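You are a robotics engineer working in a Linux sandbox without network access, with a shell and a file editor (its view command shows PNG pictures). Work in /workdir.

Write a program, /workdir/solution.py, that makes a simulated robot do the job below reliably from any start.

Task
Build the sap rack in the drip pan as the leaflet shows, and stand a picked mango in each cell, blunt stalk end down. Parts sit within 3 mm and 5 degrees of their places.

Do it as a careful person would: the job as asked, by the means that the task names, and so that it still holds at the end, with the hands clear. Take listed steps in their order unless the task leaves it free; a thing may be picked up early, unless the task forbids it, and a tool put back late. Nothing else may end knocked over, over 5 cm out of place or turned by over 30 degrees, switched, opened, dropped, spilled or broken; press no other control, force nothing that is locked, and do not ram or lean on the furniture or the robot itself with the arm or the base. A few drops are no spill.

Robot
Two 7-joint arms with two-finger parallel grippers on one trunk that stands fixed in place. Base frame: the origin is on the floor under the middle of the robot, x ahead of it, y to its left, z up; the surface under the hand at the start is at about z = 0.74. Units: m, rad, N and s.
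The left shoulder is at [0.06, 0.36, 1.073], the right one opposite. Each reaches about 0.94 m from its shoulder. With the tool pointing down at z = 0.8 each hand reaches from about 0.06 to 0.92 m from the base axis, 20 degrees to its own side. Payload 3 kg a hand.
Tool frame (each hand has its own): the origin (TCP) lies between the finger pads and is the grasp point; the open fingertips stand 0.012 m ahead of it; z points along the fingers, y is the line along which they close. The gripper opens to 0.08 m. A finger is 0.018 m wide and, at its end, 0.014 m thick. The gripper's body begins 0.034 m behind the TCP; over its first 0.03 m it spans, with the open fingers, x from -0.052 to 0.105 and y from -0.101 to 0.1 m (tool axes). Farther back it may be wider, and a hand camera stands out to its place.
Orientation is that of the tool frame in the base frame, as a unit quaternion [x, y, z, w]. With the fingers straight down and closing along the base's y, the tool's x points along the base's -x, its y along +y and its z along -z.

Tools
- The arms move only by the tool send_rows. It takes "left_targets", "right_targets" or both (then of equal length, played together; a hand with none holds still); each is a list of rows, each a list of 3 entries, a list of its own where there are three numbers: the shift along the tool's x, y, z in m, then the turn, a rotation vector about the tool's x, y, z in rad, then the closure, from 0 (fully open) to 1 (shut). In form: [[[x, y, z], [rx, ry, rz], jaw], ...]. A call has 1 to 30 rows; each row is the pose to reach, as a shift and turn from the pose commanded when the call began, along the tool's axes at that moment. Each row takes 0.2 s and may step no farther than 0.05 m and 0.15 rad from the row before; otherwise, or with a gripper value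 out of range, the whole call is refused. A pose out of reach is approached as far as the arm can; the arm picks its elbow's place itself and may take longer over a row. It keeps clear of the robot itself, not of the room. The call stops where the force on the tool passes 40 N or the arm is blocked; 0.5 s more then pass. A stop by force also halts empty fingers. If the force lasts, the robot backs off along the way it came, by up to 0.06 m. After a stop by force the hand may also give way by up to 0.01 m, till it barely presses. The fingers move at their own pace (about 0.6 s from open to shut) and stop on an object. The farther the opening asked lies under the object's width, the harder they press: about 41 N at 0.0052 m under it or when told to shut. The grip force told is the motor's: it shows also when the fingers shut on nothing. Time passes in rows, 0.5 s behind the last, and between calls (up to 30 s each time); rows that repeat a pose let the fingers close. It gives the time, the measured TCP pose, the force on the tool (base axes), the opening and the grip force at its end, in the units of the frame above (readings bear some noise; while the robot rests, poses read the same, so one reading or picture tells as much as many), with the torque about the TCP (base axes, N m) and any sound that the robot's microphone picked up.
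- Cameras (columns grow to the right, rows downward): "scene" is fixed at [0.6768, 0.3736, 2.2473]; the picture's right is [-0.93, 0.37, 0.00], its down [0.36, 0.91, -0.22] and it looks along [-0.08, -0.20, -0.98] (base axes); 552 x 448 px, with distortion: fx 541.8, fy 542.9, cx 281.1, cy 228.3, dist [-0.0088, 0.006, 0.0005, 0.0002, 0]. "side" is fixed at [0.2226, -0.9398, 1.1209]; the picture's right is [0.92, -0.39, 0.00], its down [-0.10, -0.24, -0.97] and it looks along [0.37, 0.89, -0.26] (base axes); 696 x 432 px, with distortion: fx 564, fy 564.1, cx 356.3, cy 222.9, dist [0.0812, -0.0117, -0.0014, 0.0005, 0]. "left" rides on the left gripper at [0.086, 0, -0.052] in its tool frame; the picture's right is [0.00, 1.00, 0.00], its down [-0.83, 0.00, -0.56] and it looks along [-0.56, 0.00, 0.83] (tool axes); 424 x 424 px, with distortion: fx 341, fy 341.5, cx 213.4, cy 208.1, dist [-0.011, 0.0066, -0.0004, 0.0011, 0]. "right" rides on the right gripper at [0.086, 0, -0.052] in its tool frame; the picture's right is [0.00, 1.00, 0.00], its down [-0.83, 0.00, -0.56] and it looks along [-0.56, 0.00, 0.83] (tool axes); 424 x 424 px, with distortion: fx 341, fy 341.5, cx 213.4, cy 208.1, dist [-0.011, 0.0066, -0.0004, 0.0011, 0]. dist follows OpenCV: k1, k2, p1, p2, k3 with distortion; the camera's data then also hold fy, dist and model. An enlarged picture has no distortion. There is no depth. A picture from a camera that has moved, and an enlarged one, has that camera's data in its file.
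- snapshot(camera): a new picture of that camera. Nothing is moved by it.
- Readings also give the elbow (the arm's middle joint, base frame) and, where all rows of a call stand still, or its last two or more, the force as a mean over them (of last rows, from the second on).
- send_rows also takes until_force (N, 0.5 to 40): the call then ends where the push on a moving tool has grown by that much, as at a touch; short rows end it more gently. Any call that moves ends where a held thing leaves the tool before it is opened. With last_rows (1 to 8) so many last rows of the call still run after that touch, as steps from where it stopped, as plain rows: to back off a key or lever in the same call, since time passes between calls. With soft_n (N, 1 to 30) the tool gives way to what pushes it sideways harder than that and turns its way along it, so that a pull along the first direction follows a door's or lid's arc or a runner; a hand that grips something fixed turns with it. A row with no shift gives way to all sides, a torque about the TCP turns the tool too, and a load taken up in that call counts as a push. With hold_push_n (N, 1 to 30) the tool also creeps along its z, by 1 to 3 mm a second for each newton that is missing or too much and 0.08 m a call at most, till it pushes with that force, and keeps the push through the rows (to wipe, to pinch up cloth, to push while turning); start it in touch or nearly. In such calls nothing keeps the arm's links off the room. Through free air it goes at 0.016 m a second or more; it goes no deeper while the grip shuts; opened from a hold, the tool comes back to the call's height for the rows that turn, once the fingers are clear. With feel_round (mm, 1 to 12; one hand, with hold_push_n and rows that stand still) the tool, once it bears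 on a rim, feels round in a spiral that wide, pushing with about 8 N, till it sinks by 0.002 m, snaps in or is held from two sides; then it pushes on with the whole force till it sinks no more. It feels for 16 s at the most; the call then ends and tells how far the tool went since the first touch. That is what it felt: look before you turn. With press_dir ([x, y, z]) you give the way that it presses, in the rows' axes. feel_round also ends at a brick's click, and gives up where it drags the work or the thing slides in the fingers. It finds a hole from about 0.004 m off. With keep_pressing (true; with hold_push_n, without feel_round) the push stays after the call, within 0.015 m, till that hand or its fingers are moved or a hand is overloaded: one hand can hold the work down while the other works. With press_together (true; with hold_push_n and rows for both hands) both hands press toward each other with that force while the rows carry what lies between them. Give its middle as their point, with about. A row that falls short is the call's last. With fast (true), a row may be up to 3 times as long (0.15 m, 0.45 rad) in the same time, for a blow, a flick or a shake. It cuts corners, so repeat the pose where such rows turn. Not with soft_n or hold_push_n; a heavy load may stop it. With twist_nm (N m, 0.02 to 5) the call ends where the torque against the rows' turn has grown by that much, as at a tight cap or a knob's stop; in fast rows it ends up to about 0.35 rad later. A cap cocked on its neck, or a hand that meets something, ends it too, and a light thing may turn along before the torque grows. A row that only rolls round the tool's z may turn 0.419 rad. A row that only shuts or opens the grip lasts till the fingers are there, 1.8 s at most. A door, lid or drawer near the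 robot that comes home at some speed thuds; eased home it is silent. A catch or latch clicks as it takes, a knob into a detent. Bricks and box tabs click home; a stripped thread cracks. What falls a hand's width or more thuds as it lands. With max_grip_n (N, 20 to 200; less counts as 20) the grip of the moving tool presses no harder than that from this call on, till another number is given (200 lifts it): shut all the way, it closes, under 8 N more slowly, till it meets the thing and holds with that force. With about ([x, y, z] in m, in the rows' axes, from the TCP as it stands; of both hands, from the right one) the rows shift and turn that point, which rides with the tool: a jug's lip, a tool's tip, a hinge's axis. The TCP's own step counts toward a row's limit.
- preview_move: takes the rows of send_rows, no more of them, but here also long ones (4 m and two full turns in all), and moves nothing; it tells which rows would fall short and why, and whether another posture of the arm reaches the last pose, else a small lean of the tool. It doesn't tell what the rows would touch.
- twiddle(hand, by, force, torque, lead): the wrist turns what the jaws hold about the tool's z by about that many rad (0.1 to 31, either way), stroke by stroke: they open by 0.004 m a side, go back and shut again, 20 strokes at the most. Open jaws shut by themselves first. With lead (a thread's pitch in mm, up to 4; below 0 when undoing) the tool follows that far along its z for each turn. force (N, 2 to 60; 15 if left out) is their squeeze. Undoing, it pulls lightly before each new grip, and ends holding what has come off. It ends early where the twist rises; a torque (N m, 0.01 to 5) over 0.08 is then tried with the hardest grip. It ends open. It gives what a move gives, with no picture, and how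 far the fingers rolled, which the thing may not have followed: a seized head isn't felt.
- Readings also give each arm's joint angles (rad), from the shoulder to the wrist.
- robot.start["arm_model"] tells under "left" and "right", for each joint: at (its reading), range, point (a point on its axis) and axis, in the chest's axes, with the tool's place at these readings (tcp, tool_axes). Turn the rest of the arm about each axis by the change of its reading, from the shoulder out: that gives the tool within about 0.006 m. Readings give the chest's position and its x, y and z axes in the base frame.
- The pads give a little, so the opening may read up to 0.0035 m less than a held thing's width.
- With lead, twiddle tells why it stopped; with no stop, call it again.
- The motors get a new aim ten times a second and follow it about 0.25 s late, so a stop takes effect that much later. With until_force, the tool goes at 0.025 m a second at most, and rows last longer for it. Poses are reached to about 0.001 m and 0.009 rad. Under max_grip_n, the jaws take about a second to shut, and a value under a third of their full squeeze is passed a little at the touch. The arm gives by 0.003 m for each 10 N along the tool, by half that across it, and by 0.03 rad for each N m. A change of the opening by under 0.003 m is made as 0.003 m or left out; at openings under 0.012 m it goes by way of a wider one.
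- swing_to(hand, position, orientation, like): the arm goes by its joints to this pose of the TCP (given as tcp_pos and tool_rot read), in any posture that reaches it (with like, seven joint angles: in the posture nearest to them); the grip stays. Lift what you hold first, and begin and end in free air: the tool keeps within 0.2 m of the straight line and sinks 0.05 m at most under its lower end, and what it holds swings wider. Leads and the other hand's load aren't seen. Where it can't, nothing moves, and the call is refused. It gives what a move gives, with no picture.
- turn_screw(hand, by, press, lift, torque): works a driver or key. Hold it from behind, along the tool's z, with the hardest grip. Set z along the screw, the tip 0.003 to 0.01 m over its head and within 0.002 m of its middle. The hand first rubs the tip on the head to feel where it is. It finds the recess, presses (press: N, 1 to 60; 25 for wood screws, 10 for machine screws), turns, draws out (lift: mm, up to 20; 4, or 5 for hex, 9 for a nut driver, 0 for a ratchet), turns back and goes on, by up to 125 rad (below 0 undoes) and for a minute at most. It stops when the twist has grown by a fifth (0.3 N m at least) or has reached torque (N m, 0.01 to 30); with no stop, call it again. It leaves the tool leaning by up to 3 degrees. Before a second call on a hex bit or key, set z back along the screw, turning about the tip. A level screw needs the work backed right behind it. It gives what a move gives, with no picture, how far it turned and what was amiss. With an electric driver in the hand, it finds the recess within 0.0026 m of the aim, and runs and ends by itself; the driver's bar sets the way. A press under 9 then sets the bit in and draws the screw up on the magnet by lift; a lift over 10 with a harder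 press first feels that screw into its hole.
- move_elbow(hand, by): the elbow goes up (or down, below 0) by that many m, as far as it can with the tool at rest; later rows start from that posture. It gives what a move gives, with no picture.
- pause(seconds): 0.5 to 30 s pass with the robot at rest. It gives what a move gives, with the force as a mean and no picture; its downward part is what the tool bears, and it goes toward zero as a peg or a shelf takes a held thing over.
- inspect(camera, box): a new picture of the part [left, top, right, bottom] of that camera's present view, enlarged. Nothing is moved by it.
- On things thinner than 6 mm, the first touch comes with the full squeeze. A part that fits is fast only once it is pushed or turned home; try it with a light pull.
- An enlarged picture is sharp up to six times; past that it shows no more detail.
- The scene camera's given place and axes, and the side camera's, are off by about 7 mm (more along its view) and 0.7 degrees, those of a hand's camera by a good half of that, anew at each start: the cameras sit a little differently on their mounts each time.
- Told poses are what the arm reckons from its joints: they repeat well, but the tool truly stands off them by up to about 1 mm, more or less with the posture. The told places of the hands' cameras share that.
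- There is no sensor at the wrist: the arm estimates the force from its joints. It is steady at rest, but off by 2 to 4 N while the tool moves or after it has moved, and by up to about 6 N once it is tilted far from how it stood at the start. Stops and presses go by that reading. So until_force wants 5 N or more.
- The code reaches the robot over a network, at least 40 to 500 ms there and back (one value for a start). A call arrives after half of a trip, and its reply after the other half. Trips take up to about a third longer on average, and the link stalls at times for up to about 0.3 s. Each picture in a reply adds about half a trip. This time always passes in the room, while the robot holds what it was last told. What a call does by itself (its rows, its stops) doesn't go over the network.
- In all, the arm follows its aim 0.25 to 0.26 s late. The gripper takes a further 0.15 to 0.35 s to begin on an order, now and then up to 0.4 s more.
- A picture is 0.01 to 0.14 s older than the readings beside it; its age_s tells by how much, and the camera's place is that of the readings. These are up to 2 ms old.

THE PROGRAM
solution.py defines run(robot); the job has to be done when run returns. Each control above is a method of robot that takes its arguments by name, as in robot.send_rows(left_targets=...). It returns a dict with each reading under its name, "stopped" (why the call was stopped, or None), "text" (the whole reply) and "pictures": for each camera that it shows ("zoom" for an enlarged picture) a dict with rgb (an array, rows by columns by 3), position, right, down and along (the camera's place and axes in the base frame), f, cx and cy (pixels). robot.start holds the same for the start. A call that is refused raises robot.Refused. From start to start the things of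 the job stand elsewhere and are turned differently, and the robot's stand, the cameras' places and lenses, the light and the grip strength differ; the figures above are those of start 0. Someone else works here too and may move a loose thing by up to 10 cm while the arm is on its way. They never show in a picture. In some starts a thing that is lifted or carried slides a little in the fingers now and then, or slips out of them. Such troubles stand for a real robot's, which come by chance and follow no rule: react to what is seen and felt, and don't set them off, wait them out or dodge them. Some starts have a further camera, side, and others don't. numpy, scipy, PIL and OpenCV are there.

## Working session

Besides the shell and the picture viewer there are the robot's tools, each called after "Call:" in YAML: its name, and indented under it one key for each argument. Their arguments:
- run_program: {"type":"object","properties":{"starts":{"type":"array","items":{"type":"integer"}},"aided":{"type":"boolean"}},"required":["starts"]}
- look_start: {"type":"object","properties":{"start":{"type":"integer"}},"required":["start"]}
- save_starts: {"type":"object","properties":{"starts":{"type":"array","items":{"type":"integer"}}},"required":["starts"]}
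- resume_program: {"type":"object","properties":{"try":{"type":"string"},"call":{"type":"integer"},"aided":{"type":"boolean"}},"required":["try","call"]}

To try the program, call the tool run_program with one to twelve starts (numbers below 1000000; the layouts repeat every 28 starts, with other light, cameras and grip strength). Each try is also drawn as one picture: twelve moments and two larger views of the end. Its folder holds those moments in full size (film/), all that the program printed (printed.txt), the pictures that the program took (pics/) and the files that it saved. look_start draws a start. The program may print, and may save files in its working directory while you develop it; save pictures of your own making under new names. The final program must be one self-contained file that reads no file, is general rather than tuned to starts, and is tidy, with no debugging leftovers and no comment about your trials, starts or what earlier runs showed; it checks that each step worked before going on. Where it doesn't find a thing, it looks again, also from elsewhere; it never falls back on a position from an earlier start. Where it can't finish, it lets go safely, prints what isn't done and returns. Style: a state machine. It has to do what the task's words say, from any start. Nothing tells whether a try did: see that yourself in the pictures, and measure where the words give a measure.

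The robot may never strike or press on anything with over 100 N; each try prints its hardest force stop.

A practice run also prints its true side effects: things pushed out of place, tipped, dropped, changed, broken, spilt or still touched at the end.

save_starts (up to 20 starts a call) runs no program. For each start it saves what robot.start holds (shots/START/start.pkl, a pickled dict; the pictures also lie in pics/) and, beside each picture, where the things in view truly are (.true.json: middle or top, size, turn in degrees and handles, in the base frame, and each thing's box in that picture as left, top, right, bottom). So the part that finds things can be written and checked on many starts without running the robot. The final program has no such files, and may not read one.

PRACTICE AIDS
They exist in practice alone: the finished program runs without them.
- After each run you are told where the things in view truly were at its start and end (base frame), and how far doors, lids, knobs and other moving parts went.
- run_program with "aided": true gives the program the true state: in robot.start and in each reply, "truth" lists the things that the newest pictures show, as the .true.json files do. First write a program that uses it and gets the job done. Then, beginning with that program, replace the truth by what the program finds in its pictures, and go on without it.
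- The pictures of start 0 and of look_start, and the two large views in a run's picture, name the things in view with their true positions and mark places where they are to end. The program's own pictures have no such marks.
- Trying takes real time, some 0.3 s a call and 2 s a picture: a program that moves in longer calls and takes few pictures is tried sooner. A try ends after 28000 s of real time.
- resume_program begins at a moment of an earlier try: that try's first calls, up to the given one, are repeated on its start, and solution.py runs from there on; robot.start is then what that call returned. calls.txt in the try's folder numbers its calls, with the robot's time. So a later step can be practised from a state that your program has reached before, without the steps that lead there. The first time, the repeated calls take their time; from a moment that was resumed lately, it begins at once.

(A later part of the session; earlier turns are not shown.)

```bash
cd /workdir && cat src/d_arm.py src/e_room.py
```

```text
# ---------------------------------------------------------------- arms

class Chain:
    """An arm's kinematics, for many postures at once."""
    EASY = np.array([0, 0.2, 0, 2.0, 0, 0.9, -0.785])
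    STRAIN = np.array([0.3, 0.3, 1.0, 0.1, 0.3, 0.1, 0.05])
    SEEDS = np.array([[swivel, 0.3, 0, 2.0, wrist, 0.9, roll] for roll in (-2.9, -0.8, 1.3)
                      for swivel, wrist in ((0, 0), (0.6, -1.2), (0.6, 1.2))])

    def __init__(self, model, chest):
        self.home = np.array(model["at"])
        self.low, self.high = np.array(model["range"]).T
        self.axes, self.points = unit(np.array(model["axis"])), np.array(model["point"]) + chest
        self.tool = pose(Rotation.from_matrix(np.array(model["tool_axes"]).T).as_matrix(),
                         np.array(model["tcp"]) + chest)

    def forward(self, joints):
        """Tool poses, and the joints' axes and places."""
        frames = np.tile(np.eye(4), (len(joints), 1, 1))
        axes, points = [], []
        for axis, point, angle in zip(self.axes, self.points, (joints - self.home).T):
            axes.append(frames[:, :3, :3] @ axis)
            points.append(frames[:, :3, :3] @ point + frames[:, :3, 3])
            skew, angle = np.cross(np.eye(3), axis), angle[:, None, None]
            frames[:, :3, :3] @= np.eye(3) + np.sin(angle) * skew + (1 - np.cos(angle)) * (skew @ skew)
            frames[:, :3, 3] = points[-1] - frames[:, :3, :3] @ point
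        return frames @ self.tool, np.stack(axes, axis=1), np.stack(points, axis=1)

    def follow(self, targets, joints, steps=12, ease=0.0):
        """Postures that reach the targets from those given, and their costs (inf: out of reach)."""
        for step in range(steps + 1):
            tools, axes, points = self.forward(joints)
            twist = Rotation.from_matrix(targets[:, :3, :3] @ tools[:, :3, :3].transpose(0, 2, 1))
            error = np.c_[targets[:, :3, 3] - tools[:, :3, 3], 0.3 * twist.as_rotvec()]
            if step == steps:
                break
            slopes = np.concatenate([np.cross(axes, tools[:, None, :3, 3] - points), 0.3 * axes], axis=2)
            drift = self.STRAIN * (self.EASY - joints) + 3 * (
                np.maximum(self.low + 0.4 - joints, 0) - np.maximum(joints - self.high + 0.4, 0))
            drift *= ease * (step < steps - 6)
            rest = error - (drift[:, None] @ slopes)[:, 0]
            change = drift + (slopes @ np.linalg.solve(
                slopes.transpose(0, 2, 1) @ slopes + 3e-4 * np.eye(6), rest[..., None]))[..., 0]
            change /= np.maximum(1, abs(change).max(axis=1, keepdims=True) / 0.4)
            joints = np.clip(joints + change, self.low, self.high)
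        room = np.minimum(joints - self.low, self.high - joints).min(axis=1)
        cost = ((self.STRAIN * (joints - self.EASY) ** 2).sum(axis=1)
                + 15 * np.maximum(0.35 - room, 0) + 8 * np.maximum(0.9 - joints[:, 3], 0))
        return joints, np.where((np.linalg.norm(error, axis=1) < MM) & (room > 0.08), cost, np.inf)

    def solve(self, targets):
        """The easiest posture for each target, and its cost."""
        count, rows = len(self.SEEDS), np.arange(len(targets))
        joints, cost = self.follow(np.repeat(targets, count, axis=0),
                                   np.tile(self.SEEDS, (len(targets), 1)), steps=30, ease=0.3)
        best = rows * count + cost.reshape(-1, count).argmin(axis=1)
        return joints[best], cost[best]


def hand_balls(opening, side):
    """Centres and radii of balls that fill the hand and the wrist, in the tool frame."""
    half = opening / MM / 2
    rows = [(0, y, z, 20.5) for y in np.linspace(-82, 82, 13) for z in (-53, -70, -88)]
    rows += [(x, y, -41, 7) for x in (-11, 11) for y in np.linspace(-91, 91, 15)]
    rows += [(-44, y, z, 10) for y in (-9, 9) for z in (-52, -72)]
    rows += [(92, y, -63, 19.5) for y in (-3, 3)] + [(x, 0, 0.4 * x - 105, 7) for x in (35, 50, 65)]
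    rows += [(0, 0, z, 46) for z in (-140, -175, -210, -245)]
    rows += [(-45, 45 * side, -130, 28), (-62, 62 * side, -125, 24),
             (0, -70 * side, -120, 18), (0, -95 * side, -105, 18)]
    for finger in (-1, 1):
        rows += [(x, finger * (half + 7.5), z, 7.5) for x in (-3.5, 3.5) for z in (4.5, -3)]
        rows += [(0, finger * (half + 14), -13, 9), (0, finger * (half + 18), -25, 9.5)]
    return np.array(rows) * MM


def distances(centres, radii, slabs, floor=TABLE):
    """For each set of balls, the least distance to the table and the slabs."""
    least = (centres[..., 2] - radii).min(axis=-1) - floor
    for frame, half, rounding in slabs:
        outside = abs(apply(inverse(frame), centres)) - half
        apart = np.linalg.norm(np.maximum(outside, 0), axis=-1) + np.minimum(outside.max(axis=-1), 0)
        least = np.minimum(least, (apart - radii).min(axis=-1) - rounding)
    return least


class Setback(Exception):
    """A step did not work out."""


class Arm:
    """One arm with its gripper and camera. `link` holds the robot and its latest readings."""
    MOUNT = shift(0.086, 0, -0.052) @ turn(y=-34.2 * DEG) @ turn(z=90 * DEG)
    WIDE = 0.08

    def __init__(self, link, name):
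        self.link, self.name = link, name
        self.side = 1 if name == "left" else -1
        start = link.robot.start
        self.chain = Chain(start["arm_model"][name], np.array(start["chest position"]))
        self.shoulder = self.chain.points[1]
        self.lens = start["pictures"][name]
        self.mount, self.cast = self.MOUNT, np.zeros(2)
        self.closure = 0.0
        self.riders = []
        self.refused = []
        self.rest = self.chain.solve((shift(0.3, self.side * 0.58, TABLE + 0.44) @ POINT_DOWN)[None])[0][0]
        (tool,), _, (points,) = self.chain.forward(self.rest[None])
        self.parked = [ball(*point / MM, radius) for point, radius in (
            (self.shoulder, 205), (self.shoulder - 0.2 * UP, 150), (points[3], 150),
            (points[5], 130), (tool[:3, 3] + 0.06 * UP, 130))]

    def read(self, key):
        return np.array(self.link.readings[f"{self.name}_{key}"])

    @property
    def pose(self):
        return pose(Rotation.from_quat(self.read("tool_rot")).as_matrix(), self.read("tcp_pos"))

    @property
    def joints(self):
        return self.read("joint angles")

    @property
    def opening(self):
        return float(self.read("gripper_width"))

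    @property
    def squeeze(self):
        return float(self.read("grip_force"))

    def balls(self, joints, opening, load=()):
        """Centres and radii of balls that fill the arm and its load, for each posture."""
        tools, axes, points = self.chain.forward(joints)
        carried = np.concatenate([hand_balls(opening, self.side), np.reshape(load, (-1, 4))])
        centres = np.einsum("nij,kj->nki", tools[:, :3, :3], carried[:, :3]) + tools[:, None, :3, 3]
        elbow, wrist, hinge = points[:, 3], points[:, 5], axes[:, 5]
        links = [elbow + (wrist - elbow) * f for f in np.linspace(0, 0.8, 6)]
        links += [wrist - self.side * hinge * across - (wrist - elbow) * back
                  for across, back in ((0, 0), (0.07, 0), (0.07, 0.2), (0.05, 0.4))]
        radii = np.r_[carried[:, 3], [0.075] * 3 + [0.06] * 3, [0.058] * 4]
        return np.concatenate([centres, np.stack(links, axis=1)], axis=1), radii

    def reluctance(self, postures):
        """A cost for postures like those that the robot has refused to take."""
        return sum(20 * (abs(postures - joints).max(axis=1) < 0.3) for joints in self.refused)

    def load(self):
        return [(*apply(body.frame, row[:3]), row[3]) for body in self.riders for row in body.kind.balls]

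    def send(self, steps, **options):
        """Send shifts and turns as rows. Gives why they were stopped, or None."""
        rows = [[list(map(float, step[:3])), list(map(float, step[3:])), self.closure] for step in steps]
        return self.link.call("send_rows", **{f"{self.name}_targets": rows}, **options)["stopped"]

    def line(self, target, step=0.025, **options):
        """Move the tool straight to the target. Gives why it was stopped, or None."""
        while True:
            way = to_vector(inverse(self.pose) @ target)
            count = int(max(np.linalg.norm(way[:3]) / step, np.linalg.norm(way[3:]) / 0.1)) + 1
            stopped = self.send([way * i / count for i in range(1, min(count, 30) + 1)], **options)
            if stopped or count <= 30:
                return stopped

    def glide(self, target, step=0.025, **options):
        """Move straight through free air. A first stop at a light touch may be noise in the force."""
        for _ in range(2 if options else 1):
            stopped = self.line(target, step, **options)
            if gap(self.pose, target)[0] < 3 * MM:
                return
        raise Setback(f"the {self.name} hand did not get to its goal: {stopped}")

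    def settle(self, target):
        """Take up what is left of the way to a near target."""
        for _ in range(3):
            distance, angle = gap(self.pose, target)
            if distance < 0.35 * MM and angle < 0.2 * DEG:
                break
            self.glide(target, 0.01)

    def swing(self, joints):
        tool = self.chain.forward(joints[None])[0][0]
        reply = self.link.call("swing_to", hand=self.name, position=tool[:3, 3].tolist(),
                               orientation=Rotation.from_matrix(tool[:3, :3]).as_quat().tolist(),
                               like=joints.tolist())
        if reply["stopped"]:
            raise Setback(f"the {self.name} arm was stopped: {reply['stopped']}")

    def set_opening(self, width, **options):
        self.closure = float(np.clip(1 - width / self.WIDE, 0, 1))
        self.send(np.zeros((2, 6)), **options)

    def close_gently(self, width):
        """Take a soft thing with about 10 N. The fingers close in one go: a bare touch can make them snatch."""
        asked = width - 5.8 * MM
        for _ in range(4):
            self.set_opening(asked, max_grip_n=20)
            if self.squeeze > 6.5:
                break
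            asked -= max(10.5 - self.squeeze, 7) / 2.2 * MM

    def holds(self, kind):
        """Whether the fingers press on a thing as thick as this."""
        return self.squeeze > 1.5 and abs(self.opening - kind.thickness) < 0.2 * kind.thickness + 1.5 * MM

    def aim(self, rotation, point, distance):
        """The tool pose with this orientation whose camera sees the point clear of the fingers."""
        seen_at = apply(self.mount, unit(np.array([0, -0.1, 1])) * distance)
        return pose(rotation[:3, :3], point - rotation[:3, :3] @ seen_at)

    def look(self, points=None, margin=0.012):
        """A picture of the whole view, or enlarged on the points."""
        size = np.array(self.lens["rgb"].shape[1::-1])
        low, high = np.zeros(2), size
        if points is not None:
            local = apply(inverse(self.pose @ self.mount), points)
            depth = np.maximum(local[:, 2:], 0.03)
            pixels = local[:, :2] / depth * self.lens["f"] + (self.lens["cx"], self.lens["cy"])
            border = margin * self.lens["f"] / depth
            low, high = np.clip((pixels - border).min(0), 0, size), np.clip((pixels + border).max(0), 0, size)
        half = max((high - low).max(), size.max() / 5) / 2
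        middle = np.clip((low + high) / 2, half, size - half)
        box = [int(round(v)) for v in (*(middle - half), *(middle + half))]
        reply = self.link.call("inspect", camera=self.name, box=box)
        return View(next(iter(reply["pictures"].values())), self)


class Link:
    """The robot and its latest readings."""

    def __init__(self, robot):
        self.robot, self.readings = robot, robot.start

    def call(self, control, **arguments):
        try:
            reply = getattr(self.robot, control)(**arguments)
        except self.robot.Refused as refusal:
            raise Setback(f"{control} was refused: {refusal}") from refusal
        if "left_tcp_pos" in reply:
            self.readings = reply
        return reply


# ---------------------------------------------------------------- planning

HOVER = 0.13
AWKWARD = 7
NO_WAY = 50.0


@dataclass
class Grip:
    """The tool's pose in a thing's frame, how wide the thing is there, and the fingers' play round it."""
    frame: np.ndarray
    width: float
    play: float
    cost: float = 0.0


@dataclass
class Goal:
    """Where a thing is to go: a pose on a base (None: the table), and which seat of the rack that is."""
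    base: Body
    frame: np.ndarray
    seat: int = None
    cost: float = 0.0

    @property
    def pose(self):
        return self.frame if self.base is None else self.base.pose @ self.frame


@dataclass
class Plan:
    """An arm takes a thing by a grip and brings it to a goal."""
    arm: Arm
    body: Body
    grip: Grip
    goal: Goal
    over_thing: np.ndarray      # the postures above the two ends
    over_goal: np.ndarray
    cost: float


def mango_grip(x, lean, flip, under, yaw=0, roll=0):
    frame = (shift(x * MM) @ turn(z=5 * DEG) @ turn(x=under) @ turn(z=yaw * DEG) @ turn(x=roll * DEG)
             @ shift(z=0.3 * abs(roll) * MM) @ turn(y=-lean * DEG) @ POINT_DOWN @ turn(z=flip))
    skin = apply(inverse(frame), MANGO.pieces[0][0].points)
    between = skin[(abs(skin[:, ::2] - (0, MM)) < (9 * MM, 8 * MM)).all(axis=1), 1]
    return Grip(frame @ shift(y=(between.min() + between.max()) / 2), np.ptp(between), 12 * MM,
                abs(yaw) / 8 + abs(roll) / 6)


@cache
def grips(kind, slanted=False):
    """The ways to hold a sort of thing. Slanted grips only serve to move a mango aside."""
    halves = (0, np.pi)
    if kind is not MANGO:
        leans = (0, -12, 12) if kind in (ROD, RAIL) else (0, -12, 12, -24, 24)
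        return [Grip(shift(z=kind.grip_height) @ turn(y=lean * DEG) @ POINT_DOWN @ turn(z=flip),
                     kind.thickness, 10 * MM, abs(lean) / 8) for lean, flip in product(leans, halves)]
    if slanted:
        return [mango_grip(*way) for way in product(
            (0, -16), (-20, 0, 20, 38), halves, halves, (0, -12, 12, -24, 24), (0, -10, 10, -18, 18))]
    stances = ((48, np.pi), (38, np.pi), (26, np.pi), (10, np.pi), (20, 0), (5, 0))
    return [replace(mango_grip(x, lean, flip, under), cost=cost)
            for (x, cost), (lean, flip), under in product(((-19, 0), (-24, 1.5)), stances, halves)]


class Room:
    """The things on the table, and the ways of the arms among them."""

    def __init__(self, arms, bodies=()):
        self.arms, self.bodies = arms, list(bodies)

    def all(self, kind):
        return [body for body in self.bodies if body.kind is kind]

    @property
    def pan(self):
        return self.all(PAN)[0]

    def other(self, arm):
        return next(other for other in self.arms if other is not arm)

    def forget(self, body):
        body.rebase(None)
        self.bodies.remove(body)

    def loose(self, kind):
        return [body for body in self.all(kind) if body.seat is None]

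    def free_seats(self, kind):
        taken = [body.seat for body in self.all(kind)]
        return [seat for seat in range(len(kind.seats)) if seat not in taken]

    def seat_goals(self, kind, seats):
        turns = np.arange(0, 360, 15 if kind is MANGO else 180) * DEG
        return [Goal(self.pan, spun(kind.seats[seat], angle), seat) for seat in seats for angle in turns]

    def slabs(self, without=None):
        return [(body.pose @ frame, half, rounding) for body in self.bodies
                if body is not without and not isinstance(body.base, Arm)
                for frame, half, rounding in body.kind.slabs]

    def rate(self, arm, tools, openings, slabs):
        """The cost of coming straight down to each tool pose (inf: no way), and the posture above it."""
        tools, shut = np.array(tools), hand_balls(0, arm.side)
        balls = shut + np.multiply.outer(openings, hand_balls(1, arm.side) - shut)
        centres = np.einsum("nij,nkj->nki", tools[:, :3, :3], balls[..., :3]) + tools[:, None, :3, 3]
        wrists = tools[:, :3, 3] - 0.21 * tools[:, :3, 2]
        usable = np.linalg.norm(wrists - arm.shoulder, axis=1) < 0.83
        room = np.full(len(tools), 0.02)
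        for rise in (0, 0.02, 0.05):
            room[usable] = np.minimum(room[usable], distances(centres[usable] + rise * UP, shut[:, 3], slabs))
            usable &= room > 0.5 * MM
        costs, postures = np.full(len(tools), np.inf), np.zeros((len(tools), 7))
        if usable.any():
            low, low_cost = arm.chain.solve(tools[usable])
            high, high_cost = arm.chain.follow(shift(z=HOVER) @ tools[usable], low)
            centres, radii = arm.balls(low, arm.WIDE)
            apart = np.min([distances(centres[:, len(shut):], radii[len(shut):], slabs),
                            distances(centres, radii, self.other(arm).parked, floor=0),
                            distances(*arm.balls(high, arm.WIDE), self.other(arm).parked)], axis=0)
            costs[usable] = (np.maximum(low_cost, high_cost) + arm.reluctance(high)
                             + 6 * ramp(room[usable], 6 * MM, 0) ** 2
                             + np.where(apart > 0.01, 4 * ramp(apart, 0.05, 0.01), np.inf))
            postures[usable] = high
        return costs, postures

    def plan(self, body, goals):
        """The easiest way to bring the thing to one of the goals, or None."""
        slabs, best = self.slabs(without=body), None
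        held = isinstance(body.base, Arm)
        if held:
            ways = [Grip(inverse(body.frame), body.base.opening, 10 * MM)]
        else:
            ways = grips(body.kind, slanted=goals[0].base is None)
        for arm in [body.base] if held else self.arms:
            costs, over_thing = np.zeros(1), [None]
            if not held:
                costs, over_thing = self.rate(arm, [body.pose @ way.frame for way in ways],
                                              [way.width + way.play for way in ways], slabs)
            costs += [way.cost for way in ways]
            pairs = [(i, goal) for i in np.argsort(costs)[:16] if np.isfinite(costs[i]) for goal in goals]
            if not pairs:
                continue
            totals, over_goal = self.rate(arm, [goal.pose @ ways[i].frame for i, goal in pairs],
                                          [ways[i].width + 7 * MM for i, _ in pairs], slabs)
            totals += [costs[i] + goal.cost for i, goal in pairs]
            k = totals.argmin()
            if totals[k] < (best.cost if best else np.inf):
                i, goal = pairs[k]
                best = Plan(arm, body, ways[i], goal, over_thing[i], over_goal[k], totals[k])
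        return best

    def seat_order(self, kind):
        """The free seats, those first that the arm would have to reach over the others for."""
        middle = np.median([body.pose[:3, 3] for body in self.loose(kind)], axis=0)
        shoulder = min((arm.shoulder for arm in self.arms), key=lambda p: np.linalg.norm(p - middle))
        along = apply(inverse(self.pan.pose), shoulder)
        return sorted(self.free_seats(kind), key=lambda seat: kind.seats[seat][:2, 3] @ along[:2])

    def foreseen(self, kind, filled=()):
        """The room once the steps before this kind's are done and these of its seats are filled."""
        later = Room(self.arms, [b for b in self.bodies if b.kind not in LEAFLET_ORDER or b.seat is not None])
        for earlier in LEAFLET_ORDER[:LEAFLET_ORDER.index(kind)]:
            later.bodies += [Body(earlier, earlier.seats[seat], self.pan) for seat in self.free_seats(earlier)]
        later.bodies += [Body(kind, kind.seats[seat], self.pan) for seat in filled]
        return later

    def cost_to_seat(self, body, seats, filled=()):
        plan = self.foreseen(body.kind, filled).plan(body, self.seat_goals(body.kind, seats))
        return plan.cost if plan else NO_WAY

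    def next_move(self, kind):
        """Plan to fill the next seat, with a thing that the later seats can do without."""
        loose = self.loose(kind)
        loose = [body for body in loose if body.base in self.arms + [self.pan]] or loose
        seats = self.seat_order(kind)
        plans = [self.plan(body, self.seat_goals(kind, seats[:1])) for body in loose]
        if not any(plans):
            return next(filter(None, (self.detour(body, seats[:1]) for body in loose)), None)
        costs = [[plan.cost if plan else 10 * NO_WAY]
                 + [self.cost_to_seat(body, [seat], seats[:i]) for i, seat in enumerate(seats[:len(loose)]) if i]
                 for body, plan in zip(loose, plans)]
        return plans[linear_sum_assignment(np.transpose(costs))[1][0]]

    def spare_places(self, body):
        """The empty slots of its store or, for a mango, free spots on the table; the best come first."""
        if body.kind is not MANGO:
            store = next(b for b in self.bodies if body.kind in dict(STORES.get(b.kind, ())))
            return [Goal(store, spun(frame, angle)) for kind, frame in STORES[store.kind] for angle in (0, np.pi)
                    if (kind is ROD) == (body.kind is ROD)
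                    and all(gap(frame, other.frame)[0] > PITCH / 2 for other in store.riders)]
        back = self.all(LEAFLET)[0].pose[0, 3]
        spots = grid(back - np.arange(0.16, 0.5, 0.08), self.pan.pose[1, 3] + span(0.48, 0.08), [TABLE + 0.05])
        room = distances(spots[:, None], 0, self.slabs(without=body), floor=0)
        merit = np.minimum(room, 0.14) - 0.1 * np.linalg.norm(spots - body.pose[:3, 3], axis=1)
        return [Goal(None, lying_mango(x, y, np.arctan2(y - arm.shoulder[1], x), self.side_down(body)))
                for x, y, _ in spots[[i for i in np.argsort(-merit) if room[i] > 0.09][:15]] for arm in self.arms]

    @staticmethod
    def side_down(mango):
        """Whether the mango lies, or lay, on its other side."""
        return (mango.frame[2, 2] > 0) if isinstance(mango.base, Arm) else (mango.pose[2, 2] < 0)

    def detour(self, body, seats):
        """Plan to put a thing down at a place from where it can be brought to one of the seats."""
        best, least = None, NO_WAY
        for goal in self.spare_places(body):
            plan = self.plan(body, [goal])
            onward = plan and self.cost_to_seat(Body(body.kind, goal.pose), seats)
            if plan and plan.cost + onward < least:
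                best, least = plan, plan.cost + onward
                if onward < AWKWARD / 2:
                    break
        return best

    def route(self, arm, posture):
        """The postures by which the arm gets to this one, over whatever stands in the way."""
        slabs, load = self.slabs(), arm.load()

        def room(postures):
            return distances(*arm.balls(postures, arm.opening, load), slabs).min()

        ends = np.array([arm.joints, posture])
        needed = min(0.03, room(ends) - 4 * MM)
        tools = arm.chain.forward(ends)[0]
        for rise, back in ((0, 0), (0.06, 0), (0.12, 0.04), (0.2, 0.1), (0.3, 0.2)):
            way = [ends[0], *arm.chain.follow(shift(-back, 0, rise) @ tools, ends)[0], ends[1]]
            legs = [(a, b) for a, b in zip(way, way[1:]) if abs(b - a).max() > 0.02]
            if all(room(np.linspace(a, b, 40)) > needed for a, b in legs):
                return [stop for a, b in legs for stop in np.linspace(a, b, int(abs(b - a).max() / 1.5) + 2)[1:]]
        raise Setback(f"the {arm.name} arm has no clear way")

    def travel(self, arm, posture):
        try:
            for stop in self.route(arm, posture):
                arm.swing(stop)
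        except Setback:
            arm.refused.append(posture)
            raise

    def visit(self, arm, tools):
        """Take the arm to the easiest of the tool poses. Gives whether any could be reached."""
        postures, costs = arm.chain.solve(np.array(tools))
        room = distances(*arm.balls(postures, arm.opening, arm.load()), self.slabs() + self.other(arm).parked)
        costs += arm.reluctance(postures) + 0.2 * abs(postures - arm.joints).max(axis=1)
        costs[room < 0.03] = np.inf
        if np.isfinite(costs.min()):
            self.travel(arm, postures[costs.argmin()])
        return np.isfinite(costs.min())

    def overlook(self, arm, body, distance):
        """Look down on a long thing so that it lies across the picture. Gives the view."""
        target = body.pose[:3, 3] + 0.06 * UP
        tools = [arm.aim(turn(z=heading(body.pose) + roll * DEG) @ POINT_DOWN, target, distance)
                 for roll in (-120, -90, -60, 60, 90, 120)]
        if not self.visit(arm, tools):
            raise Setback(f"the {arm.name} camera can't be brought over the {body.kind.name}")
        return arm.look()

    def park(self, arm):
        if gap(arm.pose, arm.chain.forward(arm.rest[None])[0][0])[0] > 0.01:
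            self.travel(arm, arm.rest)
```

```bash
cd /workdir && cat dev/debug.py dev/rep.py dev/mont.py && ls runs
```

```text
# ================================================================ debug hooks (never in the final build)
import pickle as _pickle, time as _time, os as _os, traceback as _tb
np.set_printoptions(precision=2, suppress=True, linewidth=200)
_D = dict(n=0, log=[], txt=[], calls=0, t0=_time.time(), truth={})
def _say(*a):
    _D['txt'].append(f"[{_D['calls']}] " + ' '.join(str(x) for x in a))
def _v(T):
    v = to_vector(T); return np.r_[v[:3] / MM, v[3:] / DEG]
def _overlay(view, bodies, scene):
    im = np.ascontiguousarray(view.picture['rgb'][..., ::-1]).copy()
    scene = list(scene) + [b for body in bodies for b in [body] + body.riders if b not in scene]
    sc = view.screens(scene)
    for body in bodies:
        for shape, local in body.pieces(without=bodies):
            fr = view.place_of(body) @ local
            e = view.edges(shape, fr, sc); m = view.match(shape, fr, sc, 0.6 * MM)
            if m is None: continue
            for p, o, g in zip(e[1], e[3], m.confirmed):
                im[int(round(p[1])), int(round(p[0]))] = ((0, 255, 0) if g else (0, 0, 255)) if o else (255, 255, 0)
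    return im
_fit = fit
def fit(free, views, scene, reaches=COARSE, calibrate=False):
    before = {b: b.frame for b in free}
    r = _fit(free, views, scene, reaches, calibrate)
    _D['n'] += 1
    for b in (free if _D.get('draw', True) else ()):
        _say(f"fit{_D['n']} {b.kind.name} share {r[b]:.2f} moved", _v(inverse(before[b]) @ b.frame), 'at', b.pose[:3, 3] / MM, f"{heading(b.pose)/DEG:.1f}")
    if calibrate: _say('mount', views[0].arm.name, _v(inverse(Arm.MOUNT) @ views[0].arm.mount))
    if free and _D.get('draw', True):
        _os.makedirs('dbg', exist_ok=True)
        cv2.imwrite(f"dbg/{_D['n']:03d}.png", _overlay(views[0], list(free), scene))
    return r
_call = Link.call
def _logged(self, control, **k):
    _D['calls'] += 1
    try:
        r = _call(self, control, **k)
    except Setback as e:
        _D['calls'] -= 1; _say('REFUSED', control, e); raise
    _D['log'].append((control, k, r))
    if r.get('stopped'): _say('stopped:', r['stopped'][:110])
    if 'sound' in r.get('text', '').lower() or 'heard' in r.get('text', '').lower(): _say('text:', r['text'][-200:])
    if control == 'send_rows':
        h = 'left' if 'left_targets' in k else 'right'
        if 'until_force' in k or k[h + '_targets'][-1][0] == [0, 0, 0]:
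            _say(h, 'at', np.array(r[h + '_tcp_pos']) / MM, 'F', np.array(r[h + '_force']), 'w', r[h + '_gripper_width'], 'g', r[h + '_grip_force'])
    return r
Link.call = _logged
def _wrap(name):
    f = getattr(Job, name)
    def g(self):
        _say('==', name, f"cpu {_time.process_time():.0f}s real {_time.time()-_D['t0']:.0f}s")
        _D['job'] = self
        _D['draw'] = name != 'survey' or self.calibrated
        try: r = f(self)
        except Setback as e: _say('SETBACK', e); raise
        finally: open('debug.txt', 'w').write('\n'.join(_D['txt']) + '\n')
        if name == 'choose' and self.plan and r is not State.FINISH:
            p = self.plan; _say('plan', p.arm.name, p.body.kind.name, 'seat', p.goal.seat, f'cost {p.cost:.1f}', 'lean', round(np.degrees(np.arcsin(p.grip.frame[0, 2]))), 'x', round(p.grip.frame[0, 3] / MM), 'camx', round(p.grip.frame[0, 0], 1), 'az', round(np.degrees(np.arctan2(p.goal.frame[1, 1], p.goal.frame[0, 1]))), p.over_goal)
        if name == 'check' and self.plan.goal.base:
            b = self.plan.body
            if b.kind is MANGO: _say('mango in pan', b.frame[:3, 3] / MM, 'axis', b.frame[:3, 0], f'lean {np.degrees(np.arccos(-b.frame[2, 0])):.0f}')
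        if name in ('survey', 'calibrate'):
            for b in self.room.bodies:
                if b.base is None: _say('  ', b.kind.name, b.pose[:3, 3] / MM, f"{heading(b.pose)/DEG:.1f}", f"up {b.pose[2,2]:.1f}")
        return r
    setattr(Job, name, g)
for _s in State:
    if _s is not State.DONE: _wrap(_s.name.lower())
def run(robot):
    try: Job(robot).run()
    except Exception: _say(_tb.format_exc()); raise
    finally:
        if 'truth' in robot.start:
            _T = robot.snapshot(camera='scene')['truth']
            _p = [t for t in _T if t['name'] == 'drip pan']
            if _p:
                _P = inverse(level(*_p[0]['centre'][:2], TABLE, _p[0]['yaw'] * DEG))
                _say('TRUTH', '; '.join(f"{t['name'].split()[-1]} {np.round(apply(_P, t['centre']) / MM).astype(int)} y{(t['yaw'] - _p[0]['yaw'] + 180) % 360 - 180:.0f} t{t['tilt']} h{(t['foot_top_z'][1]-t['foot_top_z'][0])/MM:.0f}" for t in _T if t['name'].split()[-1] in ('plate', 'rod', 'rail', 'divider', 'mango')))
        open('debug.txt', 'w').write('\n'.join(_D['txt']) + '\n')
        _pickle.dump((robot.start, _D['log']), open('log.pkl', 'wb'))
# offline: rebuild Views from a run's log
import sys; sys.path.insert(0,'/workdir/dev')
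from lib import *
import pickle
from mont import mont
np.set_printoptions(precision=2,suppress=True,linewidth=200)
def v6(T):
    v=to_vector(T); return np.r_[v[:3]/MM,v[3:]/DEG]
class R: pass
def load(run):
    st,log=pickle.load(open(f'runs/{run}/log.pkl','rb'))
    r=R(); r.start=st; job=Job(r); link=job.arms[0].link; arms={a.name:a for a in job.arms}; views={}
    for i,(c,k,rep) in enumerate(log,1):
        if 'left_tcp_pos' in rep: link.readings=rep
        if c=='inspect' and k['camera'] in arms: views[i]=View(next(iter(rep['pictures'].values())),arms[k['camera']])
    return job,views,log
class Replay:
    """A robot that gives the logged replies in order."""
    class Refused(Exception): pass
    def __init__(s,run):
        s.start,s.log=pickle.load(open(f'runs/{run}/log.pkl','rb')); s.i=0
    def __getattr__(s,name):
        def f(**k):
            while s.log[s.i][0]!=name and name=='inspect':
                s.i+=1
            if s.log[s.i][0]!=name: return next(r for c,_,r in s.log[s.i::-1] if 'left_tcp_pos' in r and c!='inspect')
            s.i+=1; return s.log[s.i-1][2]
        return f
def overlay(view,bodies,scene=(),fingers=False,scale=2):
    im=cv2.resize(np.ascontiguousarray(view.picture['rgb'][...,::-1]),None,fx=scale,fy=scale,interpolation=cv2.INTER_CUBIC)
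    scene=list(scene)+[b for body in bodies for b in [body]+body.riders if b not in scene]
    sc=view.screens(scene)
    items=[(sh,view.place_of(b)@l,sc) for b in bodies for sh,l in b.pieces(without=bodies)]
    if fingers: items.append((finger_shape(view.opening)[0],view.tool@view.nudge,[]))
    for shape,fr,sc in items:
        e=view.edges(shape,fr,sc); m=view.match(shape,fr,sc,0.6*MM)
        if m is None: continue
        for p,o,g in zip(e[1],e[3],m.confirmed):
            cv2.circle(im,tuple(int(round(x)) for x in (p+0.5)*scale-0.5),1 if scale>1 else 0,((0,255,0) if g else (0,0,255)) if o else (255,255,0),-1)
    return im
import sys,cv2,numpy as np
def mont(files,out,cols,scale=1.0):
    ims=[cv2.imread(f) if isinstance(f,str) else f for f in files]
    ims=[cv2.resize(i,None,fx=scale,fy=scale,interpolation=cv2.INTER_AREA if scale<1 else cv2.INTER_CUBIC) for i in ims]
    h=max(i.shape[0] for i in ims);w=max(i.shape[1] for i in ims)
    rows=(len(ims)+cols-1)//cols
    M=np.zeros((rows*h,cols*w,3),np.uint8)
    for k,i in enumerate(ims):
        M[k//cols*h:k//cols*h+i.shape[0],k%cols*w:k%cols*w+i.shape[1]]=i
    cv2.imwrite(out,M)
if __name__=='__main__':
    mont(sys.argv[4:],sys.argv[1],int(sys.argv[2]),float(sys.argv[3]))
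002_start0
003_start0
004_start0
005_start0
005_start1
005_start2
005_start3
005_start4
006_start0
007_start0
008_start0
009_start0
010_start0
010_start14
010_start4
011_start0
012_start0
013_start0
014_start0
015_start4
016_start4
017_start4
018_start4
019_start4
020_start4
021_start4
```

Call:
run_program:
  starts: [1,2,3,5]
  aided: true

```text
start 1: the program ran to its end; ended at 676 s after 484 calls; force stops 0; side effects: none; picture: runs/022_start1/film.png
truly, at the start (base frame, m): drip pan middle [0.602, -0.063, 0.753], turned -98.0 degrees; end plate middle [0.513, -0.416, 0.795], turned -19.0 degrees; end plate middle [0.499, -0.455, 0.795], turned -19.0 degrees; cell divider middle [0.554, -0.296, 0.766], turned -19.0 degrees; cell divider middle [0.54, -0.336, 0.766], turned -19.0 degrees; cell divider middle [0.527, -0.376, 0.766], turned -19.0 degrees; bearer rod middle [0.688, 0.312, 0.761], turned -74.0 degrees; side rail middle [0.769, 0.334, 0.766], turned -74.0 degrees; bearer rod middle [0.728, 0.323, 0.761], turned -74.0 degrees; side rail middle [0.81, 0.346, 0.766], turned -74.0 degrees; picked mango middle [0.77, -0.259, 0.763], turned 3.0 degrees; picked mango middle [0.711, -0.374, 0.763], turned -5.0 degrees; picked mango middle [0.691, -0.48, 0.763], turned -13.0 degrees; picked mango middle [0.773, -0.112, 0.763], turned -59.0 degrees; plate stand middle [0.527, -0.376, 0.75], turned -109.0 degrees; rail rest middle [0.749, 0.329, 0.751], turned -74.0 degrees
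truly, at the end (base frame, m): drip pan middle [0.602, -0.063, 0.753], turned -98.0 degrees; end plate middle [0.584, -0.2, 0.792], turned -8.0 degrees; end plate middle [0.621, 0.074, 0.792], turned 172.0 degrees; cell divider middle [0.602, -0.063, 0.822], turned -8.0 degrees; cell divider middle [0.611, 0.006, 0.822], turned -7.0 degrees; cell divider middle [0.593, -0.131, 0.822], turned -8.0 degrees; bearer rod middle [0.619, -0.066, 0.784], turned -98.0 degrees; side rail middle [0.637, -0.068, 0.822], turned -98.0 degrees; bearer rod middle [0.586, -0.06, 0.784], turned -98.0 degrees; side rail middle [0.568, -0.059, 0.821], turned -98.0 degrees; picked mango middle [0.77, -0.259, 0.763], turned 3.0 degrees; picked mango middle [0.691, -0.36, 0.764], turned 10.0 degrees; picked mango middle [0.625, 0.033, 0.838], turned 154.0 degrees; picked mango middle [0.592, -0.361, 0.767], turned 24.0 degrees
insert: the mango does not go into its place
survey: the right arm was stopped: stopped (right hand): the held thing left the tool; the commanded pose is now the measured one
approach: the mango is not where it was
approach: the mango is not where it was

start 2: the program ran to its end; ended at 310 s after 167 calls; force stops 0; side effects: none; picture: runs/022_start2/film.png
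truly, at the start (base frame, m): drip pan middle [0.496, 0.099, 0.753], turned -13.0 degrees; end plate middle [0.457, -0.175, 0.795], turned -5.0 degrees; end plate middle [0.453, -0.217, 0.795], turned -5.0 degrees; cell divider middle [0.469, -0.05, 0.766], turned -5.0 degrees; cell divider middle [0.465, -0.091, 0.766], turned -5.0 degrees; cell divider middle [0.461, -0.133, 0.766], turned -5.0 degrees; bearer rod middle [0.596, 0.447, 0.761], turned -105.0 degrees; side rail middle [0.678, 0.425, 0.766], turned -105.0 degrees; bearer rod middle [0.637, 0.436, 0.761], turned -105.0 degrees; side rail middle [0.718, 0.414, 0.766], turned -105.0 degrees; picked mango middle [0.622, -0.168, 0.763], turned -9.0 degrees; picked mango middle [0.785, -0.269, 0.763], turned 12.0 degrees; picked mango middle [0.558, -0.325, 0.763], turned 10.0 degrees; picked mango middle [0.74, 0.088, 0.763], turned -86.0 degrees; plate stand middle [0.461, -0.133, 0.75], turned -95.0 degrees; rail rest middle [0.658, 0.43, 0.751], turned -105.0 degrees
truly, at the end (base frame, m): drip pan middle [0.496, 0.099, 0.753], turned -13.0 degrees; end plate middle [0.63, 0.067, 0.792], turned 76.0 degrees; end plate middle [0.446, -0.216, 0.795], turned -6.0 degrees; cell divider middle [0.469, -0.05, 0.766], turned -5.0 degrees; cell divider middle [0.465, -0.091, 0.766], turned -5.0 degrees; cell divider middle [0.461, -0.133, 0.766], turned -5.0 degrees; bearer rod middle [0.596, 0.447, 0.761], turned -105.0 degrees; side rail middle [0.678, 0.425, 0.766], turned -105.0 degrees; bearer rod middle [0.637, 0.436, 0.761], turned -105.0 degrees; side rail middle [0.718, 0.414, 0.766], turned -105.0 degrees; picked mango middle [0.622, -0.168, 0.763], turned -9.0 degrees; picked mango middle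 [0.785, -0.269, 0.763], turned 12.0 degrees; picked mango middle [0.558, -0.325, 0.763], turned 10.0 degrees; picked mango middle [0.494, 0.498, 0.763], turned 61.0 degrees
carry: the end plate has slipped out of the fingers
choose: a end plate is missing
choose: a end plate is missing
choose: a end plate is missing

start 3: the program ran to its end; ended at 1005 s after 646 calls; force stops 0; side effects: sap mango is still touched; picture: runs/022_start3/film.png
truly, at the start (base frame, m): drip pan middle [0.449, 0.108, 0.753], turned 149.0 degrees; end plate middle [0.392, -0.26, 0.795], turned -36.0 degrees; end plate middle [0.367, -0.293, 0.795], turned -36.0 degrees; cell divider middle [0.466, -0.158, 0.766], turned -36.0 degrees; cell divider middle [0.441, -0.192, 0.766], turned -36.0 degrees; cell divider middle [0.417, -0.226, 0.766], turned -36.0 degrees; bearer rod middle [0.493, 0.442, 0.761], turned -103.0 degrees; side rail middle [0.576, 0.423, 0.766], turned -103.0 degrees; bearer rod middle [0.534, 0.433, 0.761], turned -103.0 degrees; side rail middle [0.617, 0.414, 0.766], turned -103.0 degrees; picked mango middle [0.712, -0.093, 0.763], turned 20.0 degrees; picked mango middle [0.599, -0.199, 0.763], turned 4.0 degrees; picked mango middle [0.643, -0.36, 0.763], turned 39.0 degrees; picked mango middle [0.713, 0.109, 0.763], turned -99.0 degrees; rail rest middle [0.555, 0.428, 0.751], turned -103.0 degrees; plate stand middle [0.417, -0.226, 0.75], turned -126.0 degrees
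truly, at the end (base frame, m): drip pan middle [0.449, 0.108, 0.753], turned 149.0 degrees; end plate middle [0.567, 0.036, 0.792], turned -121.0 degrees; end plate middle [0.33, 0.178, 0.792], turned -121.0 degrees; cell divider middle [0.508, 0.072, 0.822], turned -121.0 degrees; cell divider middle [0.39, 0.143, 0.822], turned -121.0 degrees; cell divider middle [0.449, 0.107, 0.822], turned -121.0 degrees; bearer rod middle [0.458, 0.122, 0.784], turned -31.0 degrees; side rail middle [0.467, 0.137, 0.821], turned -31.0 degrees; bearer rod middle [0.44, 0.092, 0.784], turned -31.0 degrees; side rail middle [0.431, 0.078, 0.822], turned -31.0 degrees; picked mango middle [0.319, 0.578, 1.165], turned -10.0 degrees; picked mango middle [0.418, 0.131, 0.837], turned -76.0 degrees; picked mango middle [0.539, 0.057, 0.841], turned 59.0 degrees; picked mango middle [0.479, 0.081, 0.84], turned 111.0 degrees
insert: the bearer rod does not go into its place
insert: the bearer rod does not go into its place
insert: the mango does not go into its place
insert: the mango does not go into its place

start 5: the program ran to its end; ended at 1056 s after 645 calls; force stops 0; side effects: none; picture: runs/022_start5/film.png
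truly, at the start (base frame, m): drip pan middle [0.454, 0.05, 0.753], turned -174.0 degrees; end plate middle [0.443, -0.221, 0.795], turned 34.0 degrees; end plate middle [0.466, -0.256, 0.795], turned 34.0 degrees; cell divider middle [0.373, -0.116, 0.766], turned 34.0 degrees; cell divider middle [0.396, -0.151, 0.766], turned 34.0 degrees; cell divider middle [0.42, -0.186, 0.766], turned 34.0 degrees; bearer rod middle [0.495, 0.362, 0.761], turned -78.0 degrees; side rail middle [0.577, 0.378, 0.766], turned -78.0 degrees; bearer rod middle [0.536, 0.37, 0.761], turned -78.0 degrees; side rail middle [0.619, 0.387, 0.766], turned -78.0 degrees; picked mango middle [0.605, -0.111, 0.763], turned -13.0 degrees; picked mango middle [0.701, -0.221, 0.763], turned 8.0 degrees; picked mango middle [0.622, -0.321, 0.763], turned 5.0 degrees; picked mango middle [0.725, 0.044, 0.763], turned -64.0 degrees; rail rest middle [0.557, 0.374, 0.751], turned -78.0 degrees; plate stand middle [0.42, -0.186, 0.75], turned -56.0 degrees
truly, at the end (base frame, m): drip pan middle [0.454, 0.05, 0.753], turned -174.0 degrees; end plate middle [0.591, 0.065, 0.792], turned 96.0 degrees; end plate middle [0.317, 0.034, 0.792], turned 96.0 degrees; cell divider middle [0.523, 0.057, 0.822], turned 96.0 degrees; cell divider middle [0.454, 0.05, 0.822], turned 96.0 degrees; cell divider middle [0.385, 0.042, 0.822], turned 96.0 degrees; bearer rod middle [0.454, 0.032, 0.784], turned -174.0 degrees; side rail middle [0.458, 0.015, 0.822], turned -174.0 degrees; bearer rod middle [0.453, 0.067, 0.784], turned -174.0 degrees; side rail middle [0.45, 0.084, 0.821], turned 6.0 degrees; picked mango middle [0.484, 0.044, 0.837], turned 72.0 degrees; picked mango middle [0.352, 0.033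, 0.841], turned 85.0 degrees; picked mango middle [0.421, 0.041, 0.841], turned 94.0 degrees; picked mango middle [0.561, 0.056, 0.837], turned 156.0 degrees
insert: the mango does not go into its place
insert: the mango does not go into its place
insert: the mango does not go into its place
```

```bash
cd /workdir && grep -n "plan \|SETBACK\|stopped\|mango in pan\|TRUTH\|REFUSED" runs/022_start1/debug.txt | cut -c1-220
```

```text
32:[31] plan right end plate seat 1 cost 0.5 lean 0 x 0 camx -1.0 az 180 [ 0.54  0.61  0.15  1.49 -0.1   1.05 -2.29]
57:[64] plan right end plate seat 0 cost 0.2 lean 0 x 0 camx -1.0 az 0 [ 0.24  0.14  0.05  2.2  -0.01  0.8   0.44]
82:[96] plan right cell divider seat None cost 8.1 lean -24 x 0 camx -0.9 az 90 [-0.16  0.19 -0.07  2.24  0.06  1.13  0.06]
99:[121] stopped: stopped in row 17 (right hand): the force on the tool changed by as much as was asked; the commanded pose now 
106:[124] plan left bearer rod seat 0 cost 0.4 lean 0 x 0 camx -1.0 az -90 [ 0.55  0.64  0.12  1.56 -0.09  0.95 -1.  ]
131:[156] plan left bearer rod seat 1 cost 1.4 lean 0 x 0 camx -1.0 az -90 [ 0.56  0.55  0.14  1.71 -0.09  0.89 -0.97]
156:[187] plan left side rail seat 0 cost 0.4 lean 0 x 0 camx -1.0 az -90 [ 0.55  0.63  0.11  1.44 -0.07  1.08 -1.02]
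181:[218] plan left side rail seat 1 cost 0.5 lean 0 x 0 camx -1.0 az -90 [ 0.56  0.44  0.15  1.75 -0.08  0.96 -0.97]
206:[249] plan right cell divider seat 2 cost 0.4 lean 0 x 0 camx -1.0 az 0 [ 0.51  0.45  0.09  1.73 -0.04  0.96  0.75]
231:[281] plan right cell divider seat 1 cost 0.3 lean 0 x 0 camx -1.0 az 0 [ 0.42  0.33  0.09  1.92 -0.03  0.89  0.66]
256:[312] plan right cell divider seat 0 cost 0.3 lean 0 x 0 camx -1.0 az 0 [ 0.34  0.23  0.07  2.07 -0.03  0.84  0.56]
281:[343] plan right mango seat 3 cost 4.4 lean 5 x -24 camx -1.0 az 180 [ 0.84  0.44 -0.02  2.01 -2.    1.12 -0.71]
295:[371] stopped: stopped in row 12 (right hand): the force on the tool changed by as much as was asked; the commanded pose now 
298:[378] stopped: stopped in row 12 (right hand): the force on the tool changed by as much as was asked; the commanded pose now 
301:[385] stopped: stopped in row 13 (right hand): the force on the tool changed by as much as was asked; the commanded pose now 
304:[392] stopped: stopped in row 13 (right hand): the force on the tool changed by as much as was asked; the commanded pose now 
307:[399] stopped: stopped in row 12 (right hand): the force on the tool changed by as much as was asked; the commanded pose now 
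309:[400] SETBACK the mango does not go into its place
313:[402] stopped: stopped (right hand): the held thing left the tool; the commanded pose is now the measured one
317:stopped (right hand): the held thing left the tool; the commanded pose is now the measured one
318:[402] SETBACK the right arm was stopped: stopped (right hand): the held thing left the tool; the commanded pose is now the measured one
348:[420] plan right mango seat 3 cost 3.1 lean 20 x -24 camx -0.9 az 180 [ 0.75  0.38  0.03  1.98 -1.78  0.9  -0.92]
362:[449] stopped: stopped in row 30 (right hand): the force on the tool changed by as much as was asked; the commanded pose now 
370:[455] mango in pan [97.91 -7.85 99.89] axis [ 0.12  0.25 -0.96] lean 16
372:[455] plan right mango seat None cost 2.7 lean 0 x -16 camx 1.0 az 38 [-0.23  0.54 -0.02  1.82 -0.09  0.7  -2.3 ]
376:[459] SETBACK the mango is not where it was
402:[478] plan right mango seat None cost 3.4 lean -19 x 1 camx -0.9 az 38 [-0.29  0.67 -0.04  1.53  0.27  1.08  0.76]
406:[482] SETBACK the mango is not where it was
409:[483] TRUTH plate [138   1  52] y90 t0 h96; plate [-138    0   52] y-90 t0 h95; divider [ 0  0 82] y90 t0 h37; divider [-70  -1  82] y91 t3 h37; divider [69  1 82] y90 t0 h37; rod [ 1 17 44] y0 t11 h16; rail [ 0 35 8
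```

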